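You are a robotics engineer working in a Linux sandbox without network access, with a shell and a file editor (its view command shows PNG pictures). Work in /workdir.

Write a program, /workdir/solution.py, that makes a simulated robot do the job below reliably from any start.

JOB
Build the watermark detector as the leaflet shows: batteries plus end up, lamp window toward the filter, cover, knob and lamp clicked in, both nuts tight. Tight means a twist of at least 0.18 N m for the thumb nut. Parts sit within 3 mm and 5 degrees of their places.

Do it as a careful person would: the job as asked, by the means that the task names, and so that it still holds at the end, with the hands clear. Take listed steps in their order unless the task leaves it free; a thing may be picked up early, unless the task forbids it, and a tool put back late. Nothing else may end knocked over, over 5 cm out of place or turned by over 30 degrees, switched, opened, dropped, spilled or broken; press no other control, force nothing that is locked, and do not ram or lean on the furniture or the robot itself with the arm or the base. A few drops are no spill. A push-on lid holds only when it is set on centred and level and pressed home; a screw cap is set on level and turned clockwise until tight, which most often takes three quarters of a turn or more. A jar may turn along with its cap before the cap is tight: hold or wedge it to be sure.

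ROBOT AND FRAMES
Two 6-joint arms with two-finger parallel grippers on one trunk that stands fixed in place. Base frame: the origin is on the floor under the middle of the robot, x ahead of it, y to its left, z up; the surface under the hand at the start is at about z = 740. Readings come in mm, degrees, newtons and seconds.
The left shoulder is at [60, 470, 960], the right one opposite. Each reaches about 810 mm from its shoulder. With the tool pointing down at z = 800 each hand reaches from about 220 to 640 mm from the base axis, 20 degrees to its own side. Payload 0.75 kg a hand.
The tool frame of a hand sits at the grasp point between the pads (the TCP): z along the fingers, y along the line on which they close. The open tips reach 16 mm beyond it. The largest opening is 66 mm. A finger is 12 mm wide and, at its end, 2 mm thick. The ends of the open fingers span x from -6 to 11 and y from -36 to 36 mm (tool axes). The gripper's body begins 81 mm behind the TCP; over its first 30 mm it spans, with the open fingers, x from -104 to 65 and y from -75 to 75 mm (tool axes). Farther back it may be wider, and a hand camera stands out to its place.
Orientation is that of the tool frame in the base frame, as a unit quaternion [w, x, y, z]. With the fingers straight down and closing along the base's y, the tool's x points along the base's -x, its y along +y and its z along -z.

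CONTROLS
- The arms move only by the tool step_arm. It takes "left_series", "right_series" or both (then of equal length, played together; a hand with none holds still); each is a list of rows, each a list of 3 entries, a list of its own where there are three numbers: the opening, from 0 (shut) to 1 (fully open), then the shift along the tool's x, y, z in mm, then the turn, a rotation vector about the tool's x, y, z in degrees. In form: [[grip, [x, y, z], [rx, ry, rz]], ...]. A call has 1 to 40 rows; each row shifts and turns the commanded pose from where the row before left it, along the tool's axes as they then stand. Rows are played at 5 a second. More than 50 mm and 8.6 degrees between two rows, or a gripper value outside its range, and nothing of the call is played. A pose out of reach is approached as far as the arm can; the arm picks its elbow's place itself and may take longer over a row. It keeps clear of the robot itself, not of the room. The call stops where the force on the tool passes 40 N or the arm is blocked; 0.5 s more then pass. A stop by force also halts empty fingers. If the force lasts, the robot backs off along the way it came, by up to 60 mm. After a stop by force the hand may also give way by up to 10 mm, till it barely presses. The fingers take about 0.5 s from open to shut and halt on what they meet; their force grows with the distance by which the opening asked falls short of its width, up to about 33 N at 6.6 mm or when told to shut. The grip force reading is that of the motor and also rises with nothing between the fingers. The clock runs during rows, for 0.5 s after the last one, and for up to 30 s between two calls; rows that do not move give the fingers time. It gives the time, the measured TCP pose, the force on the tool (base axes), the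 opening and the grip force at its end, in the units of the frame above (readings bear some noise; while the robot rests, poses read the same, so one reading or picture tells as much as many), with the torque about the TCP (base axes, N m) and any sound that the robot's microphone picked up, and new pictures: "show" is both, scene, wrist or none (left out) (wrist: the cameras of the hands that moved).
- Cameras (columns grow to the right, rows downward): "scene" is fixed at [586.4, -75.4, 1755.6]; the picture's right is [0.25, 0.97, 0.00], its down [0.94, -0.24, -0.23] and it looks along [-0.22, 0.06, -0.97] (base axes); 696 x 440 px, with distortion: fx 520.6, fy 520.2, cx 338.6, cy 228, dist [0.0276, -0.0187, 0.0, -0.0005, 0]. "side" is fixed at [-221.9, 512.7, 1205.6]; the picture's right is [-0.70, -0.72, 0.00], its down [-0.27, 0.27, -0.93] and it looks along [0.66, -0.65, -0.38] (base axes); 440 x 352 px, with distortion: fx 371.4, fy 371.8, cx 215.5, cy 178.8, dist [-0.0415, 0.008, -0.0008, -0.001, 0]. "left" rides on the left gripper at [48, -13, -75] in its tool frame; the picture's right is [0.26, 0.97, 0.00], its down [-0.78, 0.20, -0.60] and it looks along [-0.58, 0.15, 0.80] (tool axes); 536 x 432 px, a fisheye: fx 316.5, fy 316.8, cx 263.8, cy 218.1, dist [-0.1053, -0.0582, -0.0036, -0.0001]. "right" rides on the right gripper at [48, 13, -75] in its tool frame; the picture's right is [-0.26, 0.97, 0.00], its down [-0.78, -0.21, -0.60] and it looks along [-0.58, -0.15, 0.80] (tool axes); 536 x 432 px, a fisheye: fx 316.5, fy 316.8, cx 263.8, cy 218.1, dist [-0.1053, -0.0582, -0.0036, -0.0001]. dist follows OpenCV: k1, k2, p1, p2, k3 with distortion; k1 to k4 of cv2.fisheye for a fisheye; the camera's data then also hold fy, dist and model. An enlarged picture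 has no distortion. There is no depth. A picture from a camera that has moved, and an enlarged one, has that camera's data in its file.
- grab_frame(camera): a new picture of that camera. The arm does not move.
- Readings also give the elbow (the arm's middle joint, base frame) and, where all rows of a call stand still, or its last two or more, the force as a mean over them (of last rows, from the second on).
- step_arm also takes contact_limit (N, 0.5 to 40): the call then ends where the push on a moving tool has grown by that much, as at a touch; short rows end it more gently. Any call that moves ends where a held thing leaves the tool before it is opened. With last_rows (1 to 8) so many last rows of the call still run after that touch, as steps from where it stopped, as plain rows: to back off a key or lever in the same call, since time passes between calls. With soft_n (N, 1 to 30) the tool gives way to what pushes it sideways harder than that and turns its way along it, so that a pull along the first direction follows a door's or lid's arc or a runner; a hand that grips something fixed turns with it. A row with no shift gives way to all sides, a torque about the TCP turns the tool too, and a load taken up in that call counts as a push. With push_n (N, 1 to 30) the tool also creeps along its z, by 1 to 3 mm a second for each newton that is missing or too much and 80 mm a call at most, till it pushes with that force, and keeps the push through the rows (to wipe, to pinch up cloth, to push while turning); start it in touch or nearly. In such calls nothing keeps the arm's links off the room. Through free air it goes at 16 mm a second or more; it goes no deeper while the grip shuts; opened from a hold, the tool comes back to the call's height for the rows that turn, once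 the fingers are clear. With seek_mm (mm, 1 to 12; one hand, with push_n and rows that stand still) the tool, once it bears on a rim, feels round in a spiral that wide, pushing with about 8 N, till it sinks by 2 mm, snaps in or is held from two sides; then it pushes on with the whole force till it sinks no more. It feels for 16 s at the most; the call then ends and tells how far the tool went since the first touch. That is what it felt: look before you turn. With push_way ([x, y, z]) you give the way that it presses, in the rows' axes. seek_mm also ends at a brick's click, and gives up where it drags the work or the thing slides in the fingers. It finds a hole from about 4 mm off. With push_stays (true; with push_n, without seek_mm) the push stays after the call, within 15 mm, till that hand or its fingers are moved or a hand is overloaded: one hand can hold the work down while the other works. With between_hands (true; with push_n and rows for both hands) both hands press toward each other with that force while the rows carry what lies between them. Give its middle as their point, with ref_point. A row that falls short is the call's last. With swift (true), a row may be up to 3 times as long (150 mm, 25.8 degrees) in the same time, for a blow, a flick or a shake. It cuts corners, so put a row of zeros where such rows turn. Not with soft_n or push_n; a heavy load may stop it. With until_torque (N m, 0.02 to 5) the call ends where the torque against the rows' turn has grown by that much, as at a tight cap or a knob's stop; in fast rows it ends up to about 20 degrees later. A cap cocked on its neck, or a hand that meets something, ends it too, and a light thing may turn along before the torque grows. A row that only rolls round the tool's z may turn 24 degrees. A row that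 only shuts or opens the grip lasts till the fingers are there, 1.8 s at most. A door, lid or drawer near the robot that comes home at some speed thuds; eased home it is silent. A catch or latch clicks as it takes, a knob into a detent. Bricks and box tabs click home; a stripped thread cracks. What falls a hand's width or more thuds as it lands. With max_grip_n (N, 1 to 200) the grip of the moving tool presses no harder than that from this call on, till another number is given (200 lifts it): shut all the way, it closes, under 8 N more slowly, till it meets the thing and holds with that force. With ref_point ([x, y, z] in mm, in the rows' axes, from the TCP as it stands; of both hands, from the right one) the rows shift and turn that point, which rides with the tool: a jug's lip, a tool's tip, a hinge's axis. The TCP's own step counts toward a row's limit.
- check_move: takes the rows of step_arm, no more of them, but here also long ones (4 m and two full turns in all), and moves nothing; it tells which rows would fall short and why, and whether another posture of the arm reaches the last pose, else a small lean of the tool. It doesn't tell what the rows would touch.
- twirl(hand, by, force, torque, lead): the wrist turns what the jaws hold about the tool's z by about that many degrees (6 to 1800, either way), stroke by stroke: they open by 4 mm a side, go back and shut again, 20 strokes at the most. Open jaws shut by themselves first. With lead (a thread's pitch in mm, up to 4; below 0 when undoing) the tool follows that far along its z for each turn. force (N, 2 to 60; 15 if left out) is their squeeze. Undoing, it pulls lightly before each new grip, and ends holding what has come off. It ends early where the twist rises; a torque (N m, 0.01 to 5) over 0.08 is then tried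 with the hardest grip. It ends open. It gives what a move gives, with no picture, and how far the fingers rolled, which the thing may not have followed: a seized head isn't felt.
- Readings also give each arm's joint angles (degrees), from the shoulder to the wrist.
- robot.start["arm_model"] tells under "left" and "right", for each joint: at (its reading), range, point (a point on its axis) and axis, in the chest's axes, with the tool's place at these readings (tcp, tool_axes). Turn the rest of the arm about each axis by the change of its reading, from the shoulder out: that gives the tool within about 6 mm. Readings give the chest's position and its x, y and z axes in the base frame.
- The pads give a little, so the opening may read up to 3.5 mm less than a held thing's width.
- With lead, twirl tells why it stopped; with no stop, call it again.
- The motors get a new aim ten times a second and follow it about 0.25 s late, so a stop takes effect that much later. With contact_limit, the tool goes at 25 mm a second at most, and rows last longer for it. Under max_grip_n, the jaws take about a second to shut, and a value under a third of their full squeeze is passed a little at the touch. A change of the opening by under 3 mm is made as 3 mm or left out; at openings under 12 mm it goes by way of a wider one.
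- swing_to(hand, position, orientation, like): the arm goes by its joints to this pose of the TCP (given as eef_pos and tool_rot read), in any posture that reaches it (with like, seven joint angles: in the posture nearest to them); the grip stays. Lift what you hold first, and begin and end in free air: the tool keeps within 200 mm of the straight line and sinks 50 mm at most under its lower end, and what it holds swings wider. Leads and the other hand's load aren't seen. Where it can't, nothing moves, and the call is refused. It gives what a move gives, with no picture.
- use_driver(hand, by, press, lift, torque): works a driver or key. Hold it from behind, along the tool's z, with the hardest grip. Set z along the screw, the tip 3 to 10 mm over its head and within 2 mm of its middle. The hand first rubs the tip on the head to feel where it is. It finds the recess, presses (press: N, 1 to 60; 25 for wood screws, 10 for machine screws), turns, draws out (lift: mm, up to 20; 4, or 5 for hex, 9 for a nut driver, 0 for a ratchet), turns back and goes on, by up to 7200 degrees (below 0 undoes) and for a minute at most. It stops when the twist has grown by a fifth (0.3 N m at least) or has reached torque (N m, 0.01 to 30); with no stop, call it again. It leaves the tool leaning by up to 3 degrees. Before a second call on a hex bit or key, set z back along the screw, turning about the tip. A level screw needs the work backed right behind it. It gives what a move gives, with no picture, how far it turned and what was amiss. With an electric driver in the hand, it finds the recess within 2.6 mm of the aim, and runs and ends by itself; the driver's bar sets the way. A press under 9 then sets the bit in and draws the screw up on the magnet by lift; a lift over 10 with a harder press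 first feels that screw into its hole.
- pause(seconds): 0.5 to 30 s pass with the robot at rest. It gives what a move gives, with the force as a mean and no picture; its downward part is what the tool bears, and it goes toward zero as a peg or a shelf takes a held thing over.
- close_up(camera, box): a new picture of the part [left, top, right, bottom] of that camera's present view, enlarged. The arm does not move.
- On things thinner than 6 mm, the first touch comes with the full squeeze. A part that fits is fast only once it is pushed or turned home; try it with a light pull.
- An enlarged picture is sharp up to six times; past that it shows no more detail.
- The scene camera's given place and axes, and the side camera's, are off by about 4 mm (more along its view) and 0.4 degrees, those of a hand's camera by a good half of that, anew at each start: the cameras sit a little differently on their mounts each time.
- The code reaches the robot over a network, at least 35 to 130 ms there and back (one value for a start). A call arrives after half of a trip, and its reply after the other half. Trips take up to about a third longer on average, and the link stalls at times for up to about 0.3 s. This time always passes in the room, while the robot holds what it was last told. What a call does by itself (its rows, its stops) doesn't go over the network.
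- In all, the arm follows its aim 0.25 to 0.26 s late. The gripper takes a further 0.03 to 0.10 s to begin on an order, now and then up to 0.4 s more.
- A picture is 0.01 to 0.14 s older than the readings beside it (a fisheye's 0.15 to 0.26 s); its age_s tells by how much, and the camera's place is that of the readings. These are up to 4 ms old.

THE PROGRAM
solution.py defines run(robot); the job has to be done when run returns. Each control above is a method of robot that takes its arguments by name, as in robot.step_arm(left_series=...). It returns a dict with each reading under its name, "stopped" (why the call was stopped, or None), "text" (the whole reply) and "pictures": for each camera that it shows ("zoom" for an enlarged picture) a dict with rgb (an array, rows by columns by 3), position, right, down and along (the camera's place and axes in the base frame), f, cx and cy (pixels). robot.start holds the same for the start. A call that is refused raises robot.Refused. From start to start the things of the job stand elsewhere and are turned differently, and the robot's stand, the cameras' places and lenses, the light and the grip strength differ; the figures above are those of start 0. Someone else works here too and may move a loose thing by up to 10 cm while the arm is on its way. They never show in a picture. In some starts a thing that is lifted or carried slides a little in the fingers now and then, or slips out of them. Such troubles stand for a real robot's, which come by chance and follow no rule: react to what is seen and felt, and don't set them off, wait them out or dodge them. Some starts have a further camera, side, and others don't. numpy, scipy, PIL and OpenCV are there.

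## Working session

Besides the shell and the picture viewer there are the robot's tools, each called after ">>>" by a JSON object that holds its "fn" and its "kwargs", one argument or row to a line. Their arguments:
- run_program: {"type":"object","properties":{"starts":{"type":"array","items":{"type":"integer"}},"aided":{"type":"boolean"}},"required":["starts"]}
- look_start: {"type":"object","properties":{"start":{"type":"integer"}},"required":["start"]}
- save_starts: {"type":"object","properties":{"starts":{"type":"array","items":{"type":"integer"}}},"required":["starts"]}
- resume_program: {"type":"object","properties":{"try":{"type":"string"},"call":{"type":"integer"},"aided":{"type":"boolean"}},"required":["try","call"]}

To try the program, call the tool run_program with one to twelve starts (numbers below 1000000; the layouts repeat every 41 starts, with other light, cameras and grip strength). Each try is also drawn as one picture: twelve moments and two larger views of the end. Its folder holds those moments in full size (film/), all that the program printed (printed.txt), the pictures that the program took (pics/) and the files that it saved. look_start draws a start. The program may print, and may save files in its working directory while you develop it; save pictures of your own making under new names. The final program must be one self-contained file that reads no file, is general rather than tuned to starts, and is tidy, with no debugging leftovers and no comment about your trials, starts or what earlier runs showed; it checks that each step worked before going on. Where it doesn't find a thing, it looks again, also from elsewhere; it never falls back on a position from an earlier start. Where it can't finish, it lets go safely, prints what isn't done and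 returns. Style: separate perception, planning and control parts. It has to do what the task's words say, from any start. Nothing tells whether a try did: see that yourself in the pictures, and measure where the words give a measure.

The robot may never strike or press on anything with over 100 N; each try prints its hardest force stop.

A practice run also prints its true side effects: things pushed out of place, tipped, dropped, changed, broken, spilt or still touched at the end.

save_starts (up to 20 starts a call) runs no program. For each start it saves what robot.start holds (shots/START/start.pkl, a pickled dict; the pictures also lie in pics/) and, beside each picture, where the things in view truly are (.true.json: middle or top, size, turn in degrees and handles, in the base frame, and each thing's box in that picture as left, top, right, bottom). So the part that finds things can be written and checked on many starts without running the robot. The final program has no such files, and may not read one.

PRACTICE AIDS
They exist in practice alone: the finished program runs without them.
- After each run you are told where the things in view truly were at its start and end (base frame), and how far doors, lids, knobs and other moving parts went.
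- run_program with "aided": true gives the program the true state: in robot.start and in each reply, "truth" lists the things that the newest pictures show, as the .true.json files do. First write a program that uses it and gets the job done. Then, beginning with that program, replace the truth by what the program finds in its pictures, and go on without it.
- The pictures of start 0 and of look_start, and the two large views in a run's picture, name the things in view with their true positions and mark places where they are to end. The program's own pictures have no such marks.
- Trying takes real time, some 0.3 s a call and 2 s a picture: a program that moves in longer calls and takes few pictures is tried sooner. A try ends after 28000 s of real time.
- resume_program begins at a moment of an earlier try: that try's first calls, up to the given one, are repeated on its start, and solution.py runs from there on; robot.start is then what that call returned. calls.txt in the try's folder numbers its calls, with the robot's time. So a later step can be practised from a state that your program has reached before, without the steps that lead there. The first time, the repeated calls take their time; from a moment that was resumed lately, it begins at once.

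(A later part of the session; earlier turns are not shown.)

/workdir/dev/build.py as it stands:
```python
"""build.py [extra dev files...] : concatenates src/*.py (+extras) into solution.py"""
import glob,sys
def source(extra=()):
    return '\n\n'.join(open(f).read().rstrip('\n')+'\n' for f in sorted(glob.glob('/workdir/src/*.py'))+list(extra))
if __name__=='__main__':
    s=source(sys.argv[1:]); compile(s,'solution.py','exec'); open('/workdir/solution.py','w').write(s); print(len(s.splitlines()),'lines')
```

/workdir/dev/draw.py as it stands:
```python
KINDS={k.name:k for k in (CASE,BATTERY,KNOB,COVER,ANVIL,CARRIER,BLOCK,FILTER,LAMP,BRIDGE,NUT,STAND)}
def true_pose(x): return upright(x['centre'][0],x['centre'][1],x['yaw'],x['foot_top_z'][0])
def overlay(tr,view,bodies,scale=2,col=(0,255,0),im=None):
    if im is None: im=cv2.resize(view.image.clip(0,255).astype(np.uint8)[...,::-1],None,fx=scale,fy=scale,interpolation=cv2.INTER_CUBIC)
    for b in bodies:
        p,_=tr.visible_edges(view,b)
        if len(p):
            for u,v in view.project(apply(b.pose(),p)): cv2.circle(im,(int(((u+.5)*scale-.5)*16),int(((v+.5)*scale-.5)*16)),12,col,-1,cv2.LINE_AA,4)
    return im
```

```bash
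cd /workdir; cat src/i_job.py; cat dev/trace.py
```

```text
# ======================================================================================
# The job
# ======================================================================================

ATTEMPTS = 9


class Job:
    """Builds the detector step by step, and takes up a step anew where it went wrong."""

    def __init__(self, robot):
        self.robot, self.scene = robot, Scene()
        self.tracker, self.eyes = self.scene.tracker, Eyes(robot, self.scene)
        self.hands = Hands(robot, self.scene, self.eyes)
        self.fitted, self.calibrated, self.tight = {}, False, False

    def open_sockets(self):
        return [socket for socket in SOCKETS if socket not in self.fitted]

    def routes(self, parts, socket=None, shunned=None):
        """The next picks of those of some parts that a hand can take, in their order."""
        routes = (Planner(self.scene, part).route(part, socket, shunned) for part in parts)
        return filter(None, routes)

    def survey(self):
        """Looks over the table from above, and with the hands' cameras for what is missing then."""
        for arm in self.hands.arms.values():
            self.hands.park(arm)
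        doubtful = self.eyes.survey()
        if not self.calibrated:
            for arm in self.hands.arms.values():
                self.hands.calibrate(arm)
            self.calibrated = True
        for part in doubtful:
            self.hands.refit(part)
        if self.scene.missing_kinds():
            self.search()
        self.scene.stale = False

    def search(self):
        """Looks for missing parts from several sides where one was lost, and then all over."""
        if self.scene.lost_at is not None:
            for bearing in (180, 90, -90):
                self.hands.seek(np.r_[self.scene.lost_at[:2], TABLE + 15], bearing, thorough=True)
        for point in Planner(self.scene).search_points():
            self.hands.seek(point, 180, thorough=False)

    def free_hand(self, arm):
        """Gets a hand empty and into free air, whatever it was doing."""
        part = self.hands.held(arm)
        arm.relax()
        if part and arm.gap > 3:
            arm.rise(np.clip(TABLE + 170 - arm.height(), 0, 30))
            self.hands.look(arm, part)
            self.hands.set_down(arm)
            return
        if part:
            self.scene.lose(part)
        elif arm.opening == 0:
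            arm.set_fingers(opening_for(arm.gap, RELEASE_ROOM))
        arm.rise(np.clip(TABLE + 150 - arm.height(), 0, 90))

    def attempt(self, step, *arguments):
        """Does a step; after a trouble it frees the hands, looks over the table and tries again."""
        for attempt in range(ATTEMPTS):
            try:
                for arm in self.hands.arms.values():
                    if attempt and not arm.parked:
                        self.free_hand(arm)
                if self.scene.stale:
                    self.survey()
                return step(*arguments)
            except (Trouble, self.robot.Refused) as trouble:
                print(f"trouble: {trouble}")
                self.scene.stale = True
        raise Trouble("a step failed too often")

    def relocate(self, route, socket=None, shunned=None):
        self.hands.set_down(self.hands.take(route), socket, shunned)
        if self.scene.stale:
            self.survey()

    def clear(self, area, parts):
        """Moves the first of some parts that a hand can take out of an area."""
        route = next(self.routes(parts, shunned=area), None)
        if route is None:
            raise Trouble("no hand can clear the way")
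        self.relocate(route, shunned=area)

    def make_room(self):
        """Slides the case to where the arms reach its open sockets, after clearing its way."""
        for _ in SOCKETS:
            planner = Planner(self.scene, self.scene.case)
            step, in_way = planner.station(self.open_sockets() or STUDS)
            if step is None or not step.any():
                return
            if not in_way:
                self.hands.slide_case(step)
                return
            self.clear(planner.swept_by(step), in_way)

    def gather(self):
        """Brings far parts nearer while the case is still low enough to reach over."""
        for socket in self.open_sockets():
            for part in self.scene.loose_parts():
                if part.kind is socket.kind is not FILTER and part in self.scene.things:
                    route = next(self.routes([part], socket), None)
                    if route and not route.direct and lean_of(route.grasp.tool) > 25:
                        self.relocate(route, socket)

    def unblock(self, part):
        """Moves the nearest neighbour away from a part that no hand can take."""
        gaps = {other: np.linalg.norm(other.middle() - part.middle()) - other.kind.radius
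                for other in self.scene.loose_parts() if other is not part}
        around = fill(np.zeros_like(self.scene.table), ring(110, 16) + part.middle()[:2], 1, CELL)
        self.clear(around, [other for other in sorted(gaps, key=gaps.get) if gaps[other] < 110])

    def find_mark(self, part):
        """Looks at a part from the two sides on which its mark may be, till it is known which."""
        x, y, z = part.pose()[:3, 1 if part.kind is LAMP else 2]
        bearings = wrap(np.degrees(np.arctan2(y, x)) * (abs(z) < 0.7) + np.array([180, 0]))
        for bearing in sorted(bearings, key=abs, reverse=True):
            if not part.oriented:
                self.hands.inspect(part, bearing)

    def fetch(self, socket):
        """Gets a part into a hand so that it can be fitted. Returns the arm and the part's seat."""
        for _ in range(7):
            parts = [part for part in self.scene.loose_parts() if part.kind is socket.kind]
            if not parts:
                raise Trouble(f"the {socket.kind.name} is not in sight")
            if not Planner(self.scene).fitting_picks(socket):
                self.make_room()
            if not Planner(self.scene).fitting_picks(socket):
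                raise Trouble(f"no hand reaches the place of the {socket.kind.name}")
            for part in parts:
                self.find_mark(part)
            routes = ranked(self.routes(parts, socket))
            if not routes:
                self.unblock(parts[0])
            elif not routes[0].direct:
                self.relocate(routes[0], socket)
            else:
                arm = self.hands.take(routes[0])
                planner = Planner(self.scene, routes[0].part)
                cost, seat = planner.entry(arm.side, self.hands.grasp_on(arm), socket, slack=3)
                if cost < np.inf:
                    return arm, seat
                self.hands.set_down(arm, socket)
        raise Trouble(f"the {socket.kind.name} cannot be taken as it must be held")

    def confirm(self, arm, part, socket, seat):
        """Checks that a part that has been let go sits on its seat, if need be from other sides."""
        case = self.scene.case
        self.tracker.attach(part, case, [0.6, 0.6, 0.2, 0.3, 0.3, 1.0], case.pose() @ seat)
        self.fitted[socket] = part
        seen = part in self.hands.look(arm, part)
        if not seen and not any(self.hands.inspect(part, bearing) for bearing in (180, 120, -120)):
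            self.scene.lose(self.fitted.pop(socket))
            raise Trouble(f"the {part.kind.name} does not sit in its place")

    def fit(self, socket):
        """Fetches a part and puts it into its socket; a nut is only started on its thread."""
        if socket in self.fitted:
            return
        arm, seat = self.fetch(socket)
        part, arm.clicks = self.hands.held(arm), 0
        self.hands.enter(arm, socket, seat)
        if socket.kind is NUT:
            seat = shift(z=THREAD_START - socket.seat) @ seat
        self.hands.push_home(arm, socket, seat)
        if socket.kind is NUT:
            arm.dip(3)
            arm.roll(np.clip(150 - arm.command[5], 10, 120), 12, SNUG_TORQUE)
        self.hands.release(arm, self.scene.case, RELEASE_ROOM)
        self.confirm(arm, part, socket, seat)

    def slack(self, socket):
        """How far a nut is above its seat."""
        return self.fitted[socket].local[2, 3] - socket.seat

    def screw(self, socket, depth):
        """Screws a nut down by a depth, or till it is snug. Returns whether it is."""
        return self.hands.turn_nut(self.fitted[socket], socket, 360 * depth / THREAD_PITCH)

    def run_down(self, socket):
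        """Screws a nut down to just above the bridge, which tips if pressed at one end alone."""
        for _ in range(3):
            if self.slack(socket) < 2.2 or self.screw(socket, self.slack(socket) - 1):
                return
        raise Trouble("the nut does not run down")

    def tighten(self):
        """Draws the nuts snug and then tight, by turns, and checks that the bridge lies level."""
        for socket in sorted(STUDS, key=self.slack, reverse=True):
            self.screw(socket, self.slack(socket) + 2)
        low, high = sorted(STUDS, key=self.slack)
        if self.slack(high) - self.slack(low) > 2.8:
            self.screw(low, -1)
            raise Trouble("the bridge has tipped")
        _, *twists = [self.hands.draw_tight(self.fitted[stud], stud) for stud in (high, low, high)]
        if min(twists) < LEAST_TORQUE:
            raise Trouble("a nut does not get tight")
        print(f"the nuts take twists of {twists[0]:.2f} and {twists[1]:.2f} N m")
        self.tight = True

    def build(self):
        self.hands.fold_up()
        self.attempt(self.make_room)
        self.attempt(self.gather)
        for socket in SOCKETS:
            self.attempt(self.fit, socket)
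            if socket in STUDS:
                self.attempt(self.run_down, socket)
        self.attempt(self.tighten)

    def finish(self):
        """Lets go of everything, takes the hands clear and tells what is not done."""
        for arm in self.hands.arms.values():
            for _ in range(3):
                try:
                    if not arm.parked:
                        self.free_hand(arm)
                        self.hands.park(arm)
                except (Trouble, self.robot.Refused) as trouble:
                    print(f"trouble: {trouble}")
        undone = [f"fitting the {socket.kind.name}" for socket in self.open_sockets()]
        if not self.tight:
            undone.append("tightening the nuts")
        print("not done: " + ", ".join(undone) if undone else "the detector is built")


def run(robot):
    job = Job(robot)
    try:
        job.build()
    except Exception as error:
        print(f"giving up: {error}")
    job.finish()
# ---- dev instrumentation ----
import sys,os,time,pickle,traceback
exec(open('/workdir/dev/draw.py').read())
np.set_printoptions(suppress=True,linewidth=220,precision=2)
cv2.setNumThreads(1)
class Tr: calls=0; t=0; truth=[]; depth=0; looks=0; job=None; t0=time.time()
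def log(*a): print('%4d %5.0fs'%(Tr.calls,Tr.t),' '*Tr.depth,*a,file=Tr.out)
def short(k): return k.name.split()[-1][:5]
class Spy:
    def __init__(s,r): s._r=r; s.start=r.start; s.Refused=r.Refused
    def __getattr__(s,n):
        f=getattr(s._r,n)
        def g(**k):
            try: r=f(**k)
            except s.Refused as e: log('REFUSED',n,e); raise
            Tr.calls+=1; Tr.t=r.get('time_s',Tr.t)
            if r.get('truth') and r['pictures']: Tr.truth=r['truth']
            odd=[l for l in r['text'].split('\n') if not l.startswith(('left_','right_','time_s','chest','left joints','right joints','stops so far'))]
            if odd and n not in('grab_frame','close_up'): log('TEXT',n,' / '.join(odd)[:400].replace('; the commanded pose is now the measured one',''),'Tz',r['left_ft_torque'][2],r['right_ft_torque'][2])
            return r
        return g
def desc(a):
    if isinstance(a,Arm): return a.side
    if isinstance(a,(Thing,Socket)): return short(a.kind)
    if isinstance(a,Route): return '%s %s %s direct%d'%(a.side,short(a.part.kind),desc(a.grasp),a.direct)
    if isinstance(a,Grasp): return 'w%.0f lean%.0f'%(a.width,lean_of(a.tool))
    if isinstance(a,np.ndarray) and a.shape==(4,4): return str(a[:3,3].round())
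    return '' if isinstance(a,(list,np.ndarray)) and np.size(a,0)>3 else str(a)[:30]
def traced(cls,name):
    f=getattr(cls,name)
    def g(s,*a,**k):
        log(name.upper(),*[desc(x) for x in a]); Tr.depth+=1
        try: return f(s,*a,**k)
        except Trouble as e:
            if not hasattr(e,'told'): log('TROUBLE',e); e.told=1
            raise
        finally: Tr.depth-=1
    setattr(cls,name,g)
for c in (Job,Hands):
    for n in list(vars(c)):
        if not n.startswith('_') and n not in('look','held','travel','park','open_sockets','watch','grasp_on','attempt','accept','mind_table','build','reach','lift','grip','release','lower','confirm','go_to_nut','turn_nut','fetch','slack','peer','find_mark','seek','routes','grip_nut'): traced(c,n)
def shown(cls,name,fmt):
    f=getattr(cls,name)
    def g(s,*a,**k):
        r=f(s,*a,**k); o=fmt(s,r,*a)
        if o: log(name,o)
        return r
    setattr(cls,name,g)
def terr(t):
    T=[x for x in Tr.truth if x['name']==t.kind.name]
    return '%.0f'%min(np.linalg.norm(x['centre']-t.middle()) for x in T) if T else ''
shown(Eyes,'glance',lambda s,r:r and 'GONE '+str([short(t.kind) for t in r]))
def found(s,r,*a):
    r=s.scene.missing_kinds()
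    return ('MISSING '+str([short(k) for k in r]) if r else '')+' '.join('%s:%d:%s'%(short(t.kind),t.kind.way_of(t.pose()),terr(t)) for t in s.scene.loose_parts())+' ODD '+str([(x['name'],x['centre'],x['tilt']) for x in Tr.truth if x['tilt']>8 or any(x['name']==k.name for k in r)])
shown(Eyes,'survey',found); shown(Eyes,'seek',found)
shown(Finder,'adopt',lambda s,r,m:(m.score<.75 or Tr.calls>60) and '%s %.2f %s tilt %.0f z %.0f'%(short(m.kind),m.score,'leaning'*m.leaning,np.degrees(np.arccos(m.pose[2,2].clip(-1,1))),apply(m.pose,m.kind.middle)[2]))
shown(Eyes,'orient',lambda s,r,v,p:'%s way %d %s'%(short(p.kind),p.kind.way_of(p.pose()),p.oriented))
shown(Scene,'lose',lambda s,r,p:'%s %s'%(short(p.kind),s.lost_at))
shown(Arm,'roll',lambda s,r,*a:a[0]>0 and '%.0f of %.0f %s T %.2f gap %.1f'%(r[0],a[0],r[1],s.reply[s.side+'_ft_torque'][2],s.gap))
shown(Arm,'feel_twist',lambda s,r:'%.2f F %s'%(r,s.force))
shown(Hands,'draw_tight',lambda s,r,*a:'%.2f'%r)
shown(Job,'screw',lambda s,r,*a:'%s %s true %s'%(r,np.array([s.slack(k) for k in STUDS if k in s.fitted]),[(x['centre'][2],x['tilt']) for x in Tr.truth if x['centre'][2]>820 and x['name'] in(NUT.name,BRIDGE.name)]))
Arm.force=property(lambda s:np.array(s.reply[s.side+'_ft_force']))
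_align=Tracker.align
def align(s,view,body,*a,**k):
    r=_align(s,view,body,*a,**k); Tr.shares.setdefault(body,[]).append(round(float(r),2)); return r
Tracker.align=align; Tr.shares={}
_look=Eyes.look
def look(s,hand,picture,focus=None,**k):
    Tr.shares={}; case=s.scene.case; c0=inverse(hand.pose())@case.pose(); f0=inverse(hand.pose())@focus.pose() if focus else None
    save('look%04d'%Tr.calls,(s.scene,hand,focus,picture,Tr.truth))
    r=_look(s,hand,picture,focus,**k); o='look %s fing%s case%s d%s'%(hand.side[0],Tr.shares.get(hand,''),Tr.shares.get(case,''),(inverse(hand.pose())@case.pose()-c0)[:3,3].round(1))
    o+=' seen%d'%len(r)
    if focus and focus is not case:
        o+=' %s%s d%s'%(short(focus.kind),Tr.shares.get(focus,''),six_of(inverse(f0)@inverse(hand.pose())@focus.pose()).round(1))
        rel=inverse(case.pose())@focus.pose()
        if focus.parent and abs(rel[:2,3]).max()<100:
            o+=' incase%s lean%.1f yaw%.1f'%(rel[:3,3].round(1),lean_of(rel),wrap(yaw_of(rel),180))
            T=[x for x in Tr.truth if x['name']==focus.kind.name]; C=[x for x in Tr.truth if x['name']==CASE.name]
            if T and C:
                x=min(T,key=lambda x:np.linalg.norm(x['centre']-focus.middle())); o+=' TRUE%s z%s t%s'%(apply(inverse(true_pose(C[0])),x['centre'])[:2].round(1),x['foot_top_z'][0]-740,x['tilt'])
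    log(o)
    v=View(picture,hand.camera); im=overlay(s.tracker,v,[t for t in s.scene.things if t is not focus]+[hand],1.5)
    if focus in s.scene.things: overlay(s.tracker,v,[focus],1.5,(255,0,255),im)
    cv2.putText(im,str(Tr.calls),(5,30),0,1,(0,255,255),2); cv2.imwrite('ov/%04d.jpg'%Tr.calls,im); return r
Eyes.look=look
_play=Arm.play
def play(s,commands,**k):
    q0=s.readings; c0=s.command
    try: return _play(s,commands,**k)
    finally: pickle.dump(dict(call=Tr.calls,side=s.side,q0=q0,c0=c0,cmds=np.array(commands),q=s.readings,c=s.command,head=s.heading,lag=s.command_for(s.readings)-s.readings,F=s.force,who=[f.name for f in traceback.extract_stack()[:-1] if f.name!='g'][-4:],gap=s.gap),Tr.moves); Tr.moves.flush()
Arm.play=play
_trim=Arm.trim
def trim(s,frame,goal,*a,**k):
    m=s.miss(frame,goal); c=Tr.calls; r=_trim(s,frame,goal,*a,**k); log('trim',m,'->',s.miss(frame,goal),'n',Tr.calls-c,'h %.1f'%(frame.pose()[2,3]-goal[2,3])); return r
Arm.trim=trim
_dip=Arm.dip
def dip(s,d,*a,**k):
    p=s.hand.pose(); F=s.force; r=_dip(s,d,*a,**k); log('dip %.1f'%d,'moved',(s.hand.pose()-p)[:3,3],'F',s.force); return r
Arm.dip=dip
def told(name):
    f=getattr(Arm,name)
    def g(s,*a,**k):
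        p=s.hand.pose(); r=f(s,*a,**k); log(name,*[desc(x) for x in a[:1]],'moved',(s.hand.pose()-p)[:3,3],'F',s.force); return r
    setattr(Arm,name,g)
told('rub'); told('press')
_sf=Arm.set_fingers
def sf(s,o,**k): _sf(s,o,**k); log('fingers %.0f -> %.1f'%(o,s.gap),'F',s.force)
Arm.set_fingers=sf
def _shared(): return [v for k,v in sorted(globals().items()) if isinstance(v,Kind)]+SOCKETS+[v.shape for k,v in sorted(globals().items()) if isinstance(v,Kind)]
class Pk(pickle.Pickler):
    def persistent_id(s,o):
        if isinstance(o,Spy): return 'robot'
        if isinstance(o,View): return 'none'
        if isinstance(o,type) and globals().get(o.__name__) is o: return 'g:'+o.__name__
        if isinstance(o,Kind): return 'k:'+o.name
        if isinstance(o,Socket): return 's:%d'%SOCKETS.index(o)
        if isinstance(o,Shape):
            for k in globals().values():
                if isinstance(k,Kind) and k.shape is o: return 'h:'+k.name
class Un(pickle.Unpickler):
    def persistent_load(s,i):
        if i=='robot': return Tr.robot
        if i=='none': return None
        if i[0]=='g': return globals()[i[2:]]
        if i[0]=='s': return SOCKETS[int(i[2:])]
        k=[k for k in globals().values() if isinstance(k,Kind) and k.name==i[2:]][0]
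        return k if i[0]=='k' else k.shape
import gzip
def save(name,o):
    with gzip.open('st/'+name+'.pkl','wb',1) as f: Pk(f).dump(o)
def load(path): return Un(gzip.open(path)).load()
def checkpoint(cls,name):
    f=getattr(cls,name)
    def g(s,*a,**k): save('%04d_%s'%(Tr.calls,name),(s,a)); return f(s,*a,**k)
    setattr(cls,name,g)
for n in ('fit','make_room','run_down','tighten','free_hand','survey'):
    if hasattr(Job,n): checkpoint(Job,n)
_build=Job.build
def build(s):
    try: _build(s)
    except Trouble: raise
    except Exception: log('EXC',traceback.format_exc()); raise
Job.build=build
_run=run
def run(robot):
    Tr.out=open('out.txt','w',1); Tr.moves=open('moves.pkl','wb'); os.makedirs('ov',exist_ok=True); os.makedirs('st',exist_ok=True); Tr.robot=Spy(robot)
    try: (globals().get('experiment') or _run)(Tr.robot)
    except Exception: log(traceback.format_exc()); print('EXC',traceback.format_exc()[-300:])
    log('END real %.0f cpu %.0f'%(time.time()-Tr.t0,time.process_time()))
```

```bash
cd /workdir; python3 dev/lint.py | tail -8; python3 dev/build.py; cp solution.py /tmp/solution028.py; rm -rf /tmp/src028; cp -r src /tmp/src028; grep -n "truth\|open(\|pickle\|debug" solution.py; md5sum solution.py; df -h /workdir | tail -1
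```

```text
unused ['run']
attrs only stored set()
undefined x top
undefined z top
undefined socket top
undefined self top
other attrs {'close_up', 'swing_to', 'pairwise', 'product', 'standard_normal', 'equations', 'start', 'as_matrix', 'from_matrix', 'cached_property', 'pause', 'freedoms', 'as_rotvec', 'cache', 'as_quat', 'Refused', 'grab_frame', '_replace', 'default_rng', 'from_quat', 'step_arm'}
blank runs 0 trailing 0 long 0
2669 lines
50b9337e636f838cccfb7b2910152205  solution.py
/dev/vda        252G   13G   69G  16% /
```

>>> {"fn": "run_program", "kwargs": {
  "starts": [40,140,151,162,173,184,195,206,217,228]
}}

```text
start 40: the program ran to its end; ended at 1226 s after 883 calls; force stops 0; side effects: none; picture: runs/028_start40/film.png
truly, at the start (base frame, mm): detector case middle [426.0, -125.0, 792.0], turned -85.0 degrees; anvil plate middle [390.0, -332.0, 746.0], turned -115.0 degrees; stamp carrier middle [490.0, -432.0, 745.0], turned 38.0 degrees; acrylic block middle [596.0, -254.0, 754.0], turned -75.0 degrees; pressure bridge middle [267.0, -220.0, 744.0], turned 75.0 degrees; battery middle [282.0, -78.0, 765.0], turned 149.0 degrees; battery middle [618.0, 171.0, 765.0], turned 92.0 degrees; orange filter middle [563.0, 165.0, 775.0], turned -109.0 degrees; thumb nut middle [357.0, 59.0, 747.0], turned 162.0 degrees; thumb nut middle [289.0, 2.0, 747.0], turned -100.0 degrees; battery cover middle [564.0, -139.0, 760.0], turned 47.0 degrees; plug-in lamp middle [415.0, 84.0, 766.0], turned -100.0 degrees; dimmer knob middle [337.0, 126.0, 748.0], turned 172.0 degrees; title plate middle [400.0, 315.0, 754.0], turned -90.0 degrees; cover rack middle [445.0, 315.0, 745.0], turned -90.0 degrees; album cover middle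 [485.0, 315.0, 753.0], turned -90.0 degrees
truly, at the end (base frame, mm): detector case middle [422.0, -126.0, 792.0], turned -86.0 degrees; anvil plate middle [410.0, -148.0, 778.0], turned -86.0 degrees; stamp carrier middle [410.0, -148.0, 789.0], turned 94.0 degrees; acrylic block middle [410.0, -148.0, 808.0], turned -86.0 degrees; pressure bridge middle [410.0, -149.0, 826.0], turned 94.0 degrees; battery middle [453.0, -58.0, 783.0], turned 129.0 degrees; battery middle [424.0, -61.0, 783.0], turned 85.0 degrees; orange filter middle [444.0, -146.0, 789.0], turned -85.0 degrees; thumb nut middle [413.0, -191.0, 838.0], turned 124.0 degrees; thumb nut middle [407.0, -107.0, 838.0], turned 170.0 degrees; battery cover middle [439.0, -59.0, 792.0], turned -86.0 degrees; plug-in lamp middle [466.0, -145.0, 784.0], turned -86.0 degrees; dimmer knob middle [380.0, -63.0, 780.0], turned 162.0 degrees; title plate middle [400.0, 315.0, 754.0], turned -90.0 degrees; orange album leaf middle [343.0, 495.0, 753.0], turned -90.0 degrees
trouble: stopped in row 6 (right hand): the held thing left the tool; the commanded pose is now the measured one
the nuts take twists of 0.27 and 0.31 N m
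the detector is built

start 140: the program ran to its end; ended at 1279 s after 948 calls; force stops 0; side effects: none; picture: runs/028_start140/film.png
truly, at the start (base frame, mm): detector case middle [488.0, -106.0, 792.0], turned -22.0 degrees; anvil plate middle [341.0, 57.0, 746.0], turned 149.0 degrees; stamp carrier middle [441.0, -353.0, 745.0], turned 165.0 degrees; acrylic block middle [311.0, -75.0, 754.0], turned -76.0 degrees; pressure bridge middle [429.0, -253.0, 744.0], turned -8.0 degrees; battery middle [404.0, 131.0, 765.0], turned 15.0 degrees; battery middle [439.0, 255.0, 765.0], turned -17.0 degrees; orange filter middle [552.0, 110.0, 775.0], turned -54.0 degrees; thumb nut middle [334.0, 241.0, 747.0], turned 22.0 degrees; thumb nut middle [243.0, 137.0, 747.0], turned 163.0 degrees; battery cover middle [468.0, 114.0, 760.0], turned 158.0 degrees; plug-in lamp middle [466.0, 184.0, 766.0], turned -1.0 degrees; dimmer knob middle [369.0, 178.0, 748.0], turned 9.0 degrees; title plate middle [400.0, 415.0, 754.0], turned -90.0 degrees; cover rack middle [445.0, 415.0, 745.0], turned -90.0 degrees; filter stand middle [552.0, 110.0, 748.0], turned -54.0 degrees
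truly, at the end (base frame, mm): detector case middle [457.0, -133.0, 792.0], turned -23.0 degrees; anvil plate middle [472.0, -154.0, 778.0], turned 157.0 degrees; stamp carrier middle [472.0, -154.0, 789.0], turned 157.0 degrees; acrylic block middle [472.0, -155.0, 808.0], turned 157.0 degrees; pressure bridge middle [471.0, -154.0, 826.0], turned -23.0 degrees; battery middle [410.0, -75.0, 783.0], turned 21.0 degrees; battery middle [398.0, -101.0, 783.0], turned -52.0 degrees; orange filter middle [485.0, -123.0, 789.0], turned -23.0 degrees; thumb nut middle [433.0, -138.0, 838.0], turned -29.0 degrees; thumb nut middle [510.0, -171.0, 838.0], turned 8.0 degrees; battery cover middle [404.0, -88.0, 792.0], turned 157.0 degrees; plug-in lamp middle [493.0, -103.0, 784.0], turned -22.0 degrees; dimmer knob middle [381.0, -143.0, 780.0], turned -29.0 degrees; title plate middle [400.0, 415.0, 754.0], turned -90.0 degrees
the nuts take twists of 0.38 and 0.30 N m
the detector is built

start 151: the program ran to its end; ended at 1180 s after 856 calls; force stops 0; side effects: none; picture: runs/028_start151/film.png
truly, at the start (base frame, mm): detector case middle [462.0, 53.0, 792.0], turned -84.0 degrees; anvil plate middle [560.0, -186.0, 746.0], turned -76.0 degrees; stamp carrier middle [524.0, -278.0, 745.0], turned -127.0 degrees; acrylic block middle [380.0, -169.0, 754.0], turned -109.0 degrees; pressure bridge middle [398.0, -284.0, 744.0], turned 106.0 degrees; battery middle [301.0, 247.0, 765.0], turned 13.0 degrees; battery middle [600.0, 73.0, 765.0], turned 106.0 degrees; orange filter middle [579.0, 177.0, 775.0], turned -69.0 degrees; thumb nut middle [293.0, -176.0, 747.0], turned -176.0 degrees; thumb nut middle [497.0, -104.0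, 747.0], turned 91.0 degrees; battery cover middle [380.0, 222.0, 760.0], turned 120.0 degrees; plug-in lamp middle [349.0, 88.0, 766.0], turned 83.0 degrees; dimmer knob middle [296.0, -67.0, 748.0], turned 136.0 degrees; filter stand middle [579.0, 177.0, 748.0], turned -69.0 degrees; title plate middle [400.0, 415.0, 754.0], turned -90.0 degrees; cover rack middle [445.0, 415.0, 745.0], turned -90.0 degrees
truly, at the end (base frame, mm): detector case middle [304.0, 14.0, 792.0], turned -82.0 degrees; anvil plate middle [294.0, -10.0, 778.0], turned -82.0 degrees; stamp carrier middle [294.0, -10.0, 789.0], turned -82.0 degrees; acrylic block middle [293.0, -10.0, 808.0], turned -82.0 degrees; pressure bridge middle [294.0, -10.0, 826.0], turned 98.0 degrees; battery middle [331.0, 84.0, 783.0], turned 3.0 degrees; battery middle [301.0, 79.0, 783.0], turned 139.0 degrees; orange filter middle [327.0, -5.0, 789.0], turned 98.0 degrees; thumb nut middle [300.0, -51.0, 838.0], turned 119.0 degrees; thumb nut middle [288.0, 32.0, 838.0], turned 107.0 degrees; battery cover middle [316.0, 82.0, 792.0], turned 98.0 degrees; plug-in lamp middle [349.0, -2.0, 784.0], turned -82.0 degrees; dimmer knob middle [257.0, 74.0, 780.0], turned 130.0 degrees; title plate middle [400.0, 415.0, 754.0], turned -90.0 degrees
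trouble: the battery is not where it was
the nuts take twists of 0.33 and 0.28 N m
the detector is built

start 162: the program ran to its end; ended at 1341 s after 946 calls; force stops 0; side effects: none; picture: runs/028_start162/film.png
truly, at the start (base frame, mm): detector case middle [443.0, -11.0, 792.0], turned 92.0 degrees; anvil plate middle [570.0, -1.0, 746.0], turned 100.0 degrees; stamp carrier middle [397.0, -167.0, 745.0], turned -144.0 degrees; acrylic block middle [291.0, -70.0, 754.0], turned 108.0 degrees; pressure bridge middle [367.0, -355.0, 744.0], turned 143.0 degrees; battery middle [363.0, 158.0, 765.0], turned -59.0 degrees; battery middle [550.0, 118.0, 765.0], turned 93.0 degrees; orange filter middle [593.0, 213.0, 775.0], turned -116.0 degrees; thumb nut middle [330.0, -3.0, 747.0], turned 23.0 degrees; thumb nut middle [545.0, -175.0, 747.0], turned -127.0 degrees; battery cover middle [403.0, 225.0, 760.0], turned -70.0 degrees; plug-in lamp middle [322.0, 80.0, 766.0], turned -139.0 degrees; dimmer knob middle [603.0, 64.0, 748.0], turned 60.0 degrees; title plate middle [400.0, 365.0, 754.0], turned -90.0 degrees; filter stand middle [593.0, 213.0, 748.0], turned -116.0 degrees; cover rack middle [445.0, 365.0, 745.0], turned -90.0 degrees
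truly, at the end (base frame, mm): detector case middle [422.0, -130.0, 792.0], turned 92.0 degrees; anvil plate middle [435.0, -107.0, 778.0], turned 92.0 degrees; stamp carrier middle [435.0, -107.0, 789.0], turned -88.0 degrees; acrylic block middle [435.0, -107.0, 808.0], turned 92.0 degrees; pressure bridge middle [435.0, -108.0, 826.0], turned -88.0 degrees; battery middle [389.0, -196.0, 783.0], turned -118.0 degrees; battery middle [419.0, -196.0, 783.0], turned 27.0 degrees; orange filter middle [401.0, -109.0, 789.0], turned -88.0 degrees; thumb nut middle [434.0, -66.0, 838.0], turned -65.0 degrees; thumb nut middle [436.0, -150.0, 838.0], turned -109.0 degrees; battery cover middle [403.0, -197.0, 792.0], turned 92.0 degrees; plug-in lamp middle [379.0, -109.0, 784.0], turned 92.0 degrees; dimmer knob middle [462.0, -195.0, 780.0], turned -73.0 degrees; title plate middle [400.0, 365.0, 754.0], turned -90.0 degrees
the nuts take twists of 0.26 and 0.25 N m
the detector is built

start 173: the program ran to its end; ended at 1238 s after 908 calls; force stops 0; side effects: none; picture: runs/028_start173/film.png
truly, at the start (base frame, mm): detector case middle [573.0, -163.0, 792.0], turned -74.0 degrees; anvil plate middle [506.0, -381.0, 746.0], turned -108.0 degrees; stamp carrier middle [411.0, -411.0, 745.0], turned -117.0 degrees; acrylic block middle [406.0, -129.0, 754.0], turned 11.0 degrees; pressure bridge middle [667.0, -432.0, 744.0], turned 64.0 degrees; battery middle [312.0, 23.0, 765.0], turned 38.0 degrees; battery middle [303.0, -64.0, 765.0], turned 105.0 degrees; orange filter middle [597.0, 34.0, 775.0], turned -93.0 degrees; thumb nut middle [379.0, 100.0, 747.0], turned -23.0 degrees; thumb nut middle [412.0, -37.0, 747.0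], turned -52.0 degrees; battery cover middle [377.0, -272.0, 760.0], turned 100.0 degrees; plug-in lamp middle [519.0, 12.0, 766.0], turned 7.0 degrees; dimmer knob middle [514.0, 102.0, 748.0], turned 42.0 degrees; title plate middle [450.0, 265.0, 754.0], turned -90.0 degrees; cover rack middle [495.0, 265.0, 745.0], turned -90.0 degrees; album cover middle [535.0, 265.0, 753.0], turned -90.0 degrees
truly, at the end (base frame, mm): detector case middle [489.0, -225.0, 792.0], turned -73.0 degrees; anvil plate middle [483.0, -250.0, 778.0], turned -73.0 degrees; stamp carrier middle [482.0, -249.0, 789.0], turned -74.0 degrees; acrylic block middle [482.0, -249.0, 808.0], turned 107.0 degrees; pressure bridge middle [481.0, -249.0, 826.0], turned -74.0 degrees; battery middle [476.0, -160.0, 783.0], turned 12.0 degrees; battery middle [505.0, -152.0, 783.0], turned 77.0 degrees; orange filter middle [515.0, -239.0, 789.0], turned 107.0 degrees; thumb nut middle [494.0, -290.0, 838.0], turned -146.0 degrees; thumb nut middle [470.0, -209.0, 838.0], turned -68.0 degrees; battery cover middle [490.0, -155.0, 792.0], turned 107.0 degrees; plug-in lamp middle [535.0, -234.0, 784.0], turned -73.0 degrees; dimmer knob middle [434.0, -172.0, 780.0], turned -2.0 degrees; title plate middle [450.0, 265.0, 754.0], turned -90.0 degrees; orange album leaf middle [393.0, 445.0, 753.0], turned -90.0 degrees
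the nuts take twists of 0.36 and 0.36 N m
the detector is built

start 184: the program ran to its end; ended at 1428 s after 1015 calls; force stops 0; side effects: none; picture: runs/028_start184/film.png
truly, at the start (base frame, mm): detector case middle [432.0, 119.0, 792.0], turned 75.0 degrees; anvil plate middle [246.0, 78.0, 746.0], turned -134.0 degrees; stamp carrier middle [332.0, -256.0, 745.0], turned 159.0 degrees; acrylic block middle [393.0, -174.0, 754.0], turned -41.0 degrees; pressure bridge middle [490.0, -162.0, 744.0], turned -102.0 degrees; battery middle [295.0, -15.0, 765.0], turned 98.0 degrees; battery middle [681.0, 288.0, 765.0], turned 30.0 degrees; orange filter middle [536.0, 353.0, 775.0], turned -77.0 degrees; thumb nut middle [218.0, 198.0, 747.0], turned -51.0 degrees; thumb nut middle [318.0, -116.0, 747.0], turned 40.0 degrees; battery cover middle [429.0, 312.0, 760.0], turned 91.0 degrees; plug-in lamp middle [269.0, 235.0, 766.0], turned -94.0 degrees; dimmer knob middle [315.0, 335.0, 748.0], turned 164.0 degrees; detector leaflet middle [699.0, 7.0, 873.0], turned -75.0 degrees; filter stand middle [536.0, 353.0, 748.0], turned -77.0 degrees; title plate middle [350.0, 515.0, 754.0], turned -90.0 degrees
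truly, at the end (base frame, mm): detector case middle [414.0, 142.0, 792.0], turned 76.0 degrees; anvil plate middle [434.0, 159.0, 778.0], turned 76.0 degrees; stamp carrier middle [434.0, 159.0, 789.0], turned 76.0 degrees; acrylic block middle [433.0, 159.0, 808.0], turned 76.0 degrees; pressure bridge middle [433.0, 160.0, 826.0], turned -104.0 degrees; battery middle [363.0, 87.0, 783.0], turned 123.0 degrees; battery middle [392.0, 80.0, 783.0], turned -162.0 degrees; orange filter middle [401.0, 167.0, 789.0], turned -104.0 degrees; thumb nut middle [444.0, 200.0, 838.0], turned 49.0 degrees; thumb nut middle [423.0, 119.0, 838.0], turned -165.0 degrees; battery cover middle [378.0, 83.0, 792.0], turned 76.0 degrees; plug-in lamp middle [379.0, 173.0, 784.0], turned 76.0 degrees; dimmer knob middle [435.0, 69.0, 780.0], turned 152.0 degrees
trouble: no hand can clear the way
trouble: no hand can clear the way
trouble: stopped in row 7 (right hand): the held thing left the tool; the commanded pose is now the measured one
trouble: the acrylic block is not where it was
the nuts take twists of 0.38 and 0.31 N m
the detector is built

start 195: the program ran to its end; ended at 1251 s after 862 calls; force stops 0; side effects: none; picture: runs/028_start195/film.png
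truly, at the start (base frame, mm): detector case middle [439.0, 46.0, 792.0], turned 40.0 degrees; anvil plate middle [222.0, -25.0, 746.0], turned 135.0 degrees; stamp carrier middle [238.0, -153.0, 745.0], turned 63.0 degrees; acrylic block middle [311.0, -156.0, 754.0], turned 84.0 degrees; pressure bridge middle [449.0, -218.0, 744.0], turned -84.0 degrees; battery middle [315.0, 273.0, 765.0], turned 59.0 degrees; battery middle [435.0, 190.0, 765.0], turned 147.0 degrees; orange filter middle [511.0, 353.0, 775.0], turned -62.0 degrees; thumb nut middle [315.0, -232.0, 747.0], turned 27.0 degrees; thumb nut middle [342.0, 207.0, 747.0], turned -14.0 degrees; battery cover middle [287.0, 367.0, 760.0], turned 146.0 degrees; plug-in lamp middle [405.0, 324.0, 766.0], turned -60.0 degrees; dimmer knob middle [519.0, 441.0, 748.0], turned -103.0 degrees; title plate middle [350.0, 515.0, 754.0], turned -90.0 degrees; filter stand middle [511.0, 353.0, 748.0], turned -62.0 degrees; cover rack middle [395.0, 515.0, 745.0], turned -90.0 degrees
truly, at the end (base frame, mm): detector case middle [405.0, 55.0, 792.0], turned 41.0 degrees; anvil plate middle [430.0, 59.0, 778.0], turned 40.0 degrees; stamp carrier middle [430.0, 58.0, 789.0], turned -140.0 degrees; acrylic block middle [430.0, 60.0, 808.0], turned 41.0 degrees; pressure bridge middle [430.0, 60.0, 826.0], turned -139.0 degrees; battery middle [351.0, 17.0, 783.0], turned 39.0 degrees; battery middle [332.0, 40.0, 783.0], turned 110.0 degrees; orange filter middle [409.0, 85.0, 789.0], turned -139.0 degrees; thumb nut middle [462.0, 87.0, 838.0], turned 138.0 degrees; thumb nut middle [398.0, 32.0, 838.0], turned -64.0 degrees; battery cover middle [341.0, 28.0, 792.0], turned 41.0 degrees; plug-in lamp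 middle [394.0, 102.0, 784.0], turned 41.0 degrees; dimmer knob middle [379.0, -16.0, 780.0], turned -151.0 degrees
trouble: stopped in row 6 (left hand): the held thing left the tool; the commanded pose is now the measured one
the nuts take twists of 0.34 and 0.42 N m
the detector is built

start 206: the program ran to its end; ended at 1274 s after 890 calls; force stops 0; side effects: none; picture: runs/028_start206/film.png
truly, at the start (base frame, mm): detector case middle [486.0, 105.0, 792.0], turned 47.0 degrees; anvil plate middle [389.0, -87.0, 746.0], turned 103.0 degrees; stamp carrier middle [414.0, -174.0, 745.0], turned 78.0 degrees; acrylic block middle [525.0, -129.0, 754.0], turned -32.0 degrees; pressure bridge middle [550.0, -238.0, 744.0], turned -14.0 degrees; battery middle [591.0, -51.0, 765.0], turned -116.0 degrees; battery middle [359.0, 304.0, 765.0], turned 104.0 degrees; orange filter middle [630.0, 274.0, 775.0], turned -88.0 degrees; thumb nut middle [312.0, 93.0, 747.0], turned 60.0 degrees; thumb nut middle [507.0, 354.0, 747.0], turned 41.0 degrees; battery cover middle [658.0, 350.0, 760.0], turned 98.0 degrees; plug-in lamp middle [623.0, 190.0, 766.0], turned -94.0 degrees; dimmer knob middle [435.0, 417.0, 748.0], turned -19.0 degrees; title plate middle [450.0, 515.0, 754.0], turned -90.0 degrees; cover rack middle [495.0, 515.0, 745.0], turned -90.0 degrees; album cover middle [535.0, 515.0, 753.0], turned -90.0 degrees
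truly, at the end (base frame, mm): detector case middle [458.0, 127.0, 792.0], turned 47.0 degrees; anvil plate middle [483.0, 134.0, 778.0], turned -133.0 degrees; stamp carrier middle [483.0, 133.0, 789.0], turned -134.0 degrees; acrylic block middle [484.0, 133.0, 808.0], turned -134.0 degrees; pressure bridge middle [484.0, 134.0, 826.0], turned -134.0 degrees; battery middle [408.0, 84.0, 783.0], turned -123.0 degrees; battery middle [386.0, 104.0, 783.0], turned 94.0 degrees; orange filter middle [458.0, 157.0, 789.0], turned -133.0 degrees; thumb nut middle [512.0, 164.0, 838.0], turned 69.0 degrees; thumb nut middle [454.0, 103.0, 838.0], turned -59.0 degrees; battery cover middle [397.0, 94.0, 792.0], turned 47.0 degrees; plug-in lamp middle [443.0, 172.0, 784.0], turned 47.0 degrees; dimmer knob middle [440.0, 53.0, 780.0], turned -66.0 degrees
trouble: the stamp carrier is not where it was
the nuts take twists of 0.39 and 0.34 N m
the detector is built

start 217: the program ran to its end; ended at 1380 s after 1011 calls; force stops 0; side effects: none; picture: runs/028_start217/film.png
truly, at the start (base frame, mm): detector case middle [572.0, -129.0, 792.0], turned 174.0 degrees; anvil plate middle [495.0, -252.0, 746.0], turned 48.0 degrees; stamp carrier middle [393.0, -413.0, 745.0], turned -86.0 degrees; acrylic block middle [395.0, -245.0, 754.0], turned 115.0 degrees; pressure bridge middle [596.0, -435.0, 744.0], turned 82.0 degrees; battery middle [580.0, 113.0, 765.0], turned -64.0 degrees; battery middle [357.0, -38.0, 765.0], turned -153.0 degrees; orange filter middle [544.0, 29.0, 775.0], turned -65.0 degrees; thumb nut middle [483.0, -4.0, 747.0], turned 110.0 degrees; thumb nut middle [474.0, 90.0, 747.0], turned -176.0 degrees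; battery cover middle [446.0, 227.0, 760.0], turned 115.0 degrees; plug-in lamp middle [408.0, -168.0, 766.0], turned 145.0 degrees; dimmer knob middle [590.0, 204.0, 748.0], turned 160.0 degrees; filter stand middle [544.0, 29.0, 748.0], turned -65.0 degrees
truly, at the end (base frame, mm): detector case middle [452.0, -205.0, 792.0], turned 173.0 degrees; anvil plate middle [432.0, -188.0, 778.0], turned -7.0 degrees; stamp carrier middle [432.0, -188.0, 789.0], turned 173.0 degrees; acrylic block middle [432.0, -189.0, 808.0], turned -7.0 degrees; pressure bridge middle [432.0, -187.0, 826.0], turned -7.0 degrees; battery middle [517.0, -218.0, 783.0], turned -97.0 degrees; battery middle [513.0, -248.0, 783.0], turned 168.0 degrees; orange filter middle [428.0, -221.0, 789.0], turned -7.0 degrees; thumb nut middle [390.0, -183.0, 838.0], turned 86.0 degrees; thumb nut middle [473.0, -193.0, 838.0], turned 73.0 degrees; battery cover middle [515.0, -233.0, 792.0], turned -6.0 degrees; plug-in lamp middle [425.0, -244.0, 784.0], turned 173.0 degrees; dimmer knob middle [522.0, -175.0, 780.0], turned 154.0 degrees
the nuts take twists of 0.30 and 0.31 N m
the detector is built

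start 228: the program ran to its end; ended at 1312 s after 940 calls; force stops 0; side effects: none; picture: runs/028_start228/film.png
truly, at the start (base frame, mm): detector case middle [417.0, 40.0, 792.0], turned 13.0 degrees; anvil plate middle [369.0, -209.0, 746.0], turned 120.0 degrees; stamp carrier middle [630.0, -71.0, 745.0], turned 158.0 degrees; acrylic block middle [542.0, -137.0, 754.0], turned 80.0 degrees; pressure bridge middle [633.0, -238.0, 744.0], turned -78.0 degrees; battery middle [391.0, 240.0, 765.0], turned -60.0 degrees; battery middle [428.0, 310.0, 765.0], turned -5.0 degrees; orange filter middle [458.0, 210.0, 775.0], turned -98.0 degrees; thumb nut middle [562.0, -216.0, 747.0], turned -109.0 degrees; thumb nut middle [574.0, 31.0, 747.0], turned 139.0 degrees; battery cover middle [587.0, 261.0, 760.0], turned 28.0 degrees; plug-in lamp middle [309.0, 218.0, 766.0], turned -114.0 degrees; dimmer knob middle [643.0, 386.0, 748.0], turned 122.0 degrees; filter stand middle [458.0, 210.0, 748.0], turned -98.0 degrees; title plate middle [450.0, 465.0, 754.0], turned -90.0 degrees; cover rack middle [495.0, 465.0, 745.0], turned -90.0 degrees
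truly, at the end (base frame, mm): detector case middle [397.0, 72.0, 792.0], turned 13.0 degrees; anvil plate middle [421.0, 63.0, 778.0], turned -167.0 degrees; stamp carrier middle [422.0, 64.0, 789.0], turned 13.0 degrees; acrylic block middle [421.0, 64.0, 808.0], turned -167.0 degrees; pressure bridge middle [421.0, 63.0, 826.0], turned -167.0 degrees; battery middle [325.0, 92.0, 783.0], turned -74.0 degrees; battery middle [331.0, 63.0, 783.0], turned -51.0 degrees; orange filter middle [414.0, 96.0, 789.0], turned -167.0 degrees; thumb nut middle [462.0, 73.0, 838.0], turned 23.0 degrees; thumb nut middle [381.0, 54.0, 838.0], turned 28.0 degrees; battery cover middle [328.0, 78.0, 792.0], turned 14.0 degrees; plug-in lamp middle [409.0, 118.0, 784.0], turned 14.0 degrees; dimmer knob middle [341.0, 20.0, 780.0], turned -166.0 degrees
trouble: the battery cover is not where it was
the nuts take twists of 0.25 and 0.27 N m
the detector is built
```

```bash
cd /workdir; ls runs/028_start184; ls runs/028_start184/film; ls runs/028_start184/pics | head -40; head -30 runs/028_start184/calls.txt
```

```text
calls.txt
film
film.png
pics
printed.txt
solution.py
00_0s.png
01_73s.png
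02_123s.png
03_233s.png
04_331s.png
05_503s.png
06_590s.png
07_732s.png
08_843s.png
09_1095s.png
10_1258s.png
11_1428s.png
000_left.json
000_left.png
000_right.json
000_right.png
000_scene.json
000_scene.png
000_side.json
000_side.png
003_scene.json
003_scene.png
004_zoom.json
004_zoom.png
005_zoom.json
005_zoom.png
006_zoom.json
006_zoom.png
008_zoom.json
008_zoom.png
009_zoom.json
009_zoom.png
010_zoom.json
010_zoom.png
011_zoom.json
011_zoom.png
012_zoom.json
012_zoom.png
013_zoom.json
013_zoom.png
015_zoom.json
015_zoom.png
016_zoom.json
016_zoom.png
017_zoom.json
017_zoom.png
018_zoom.json
018_zoom.png
022_left.json
022_left.png
026_left.json
026_left.png
1 1.8 s swing_to
2 3.8 s swing_to
3 3.9 s grab_frame
4 5.8 s close_up
5 8.4 s close_up
6 9.1 s close_up
7 10.0 s close_up
8 11.5 s close_up
9 12.3 s close_up
10 13.0 s close_up
11 13.6 s close_up
12 14.5 s close_up
13 15.2 s close_up
14 16.1 s close_up
15 17.2 s close_up
16 17.9 s close_up
17 23.4 s step_arm
18 24.5 s pause
19 24.6 s grab_frame
20 28.5 s step_arm
21 29.6 s pause
22 29.7 s grab_frame
23 34.8 s step_arm
24 35.9 s pause
25 36.0 s grab_frame
26 40.0 s step_arm
27 43.1 s step_arm
28 44.2 s pause
29 44.3 s grab_frame
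30 47.6 s step_arm
```

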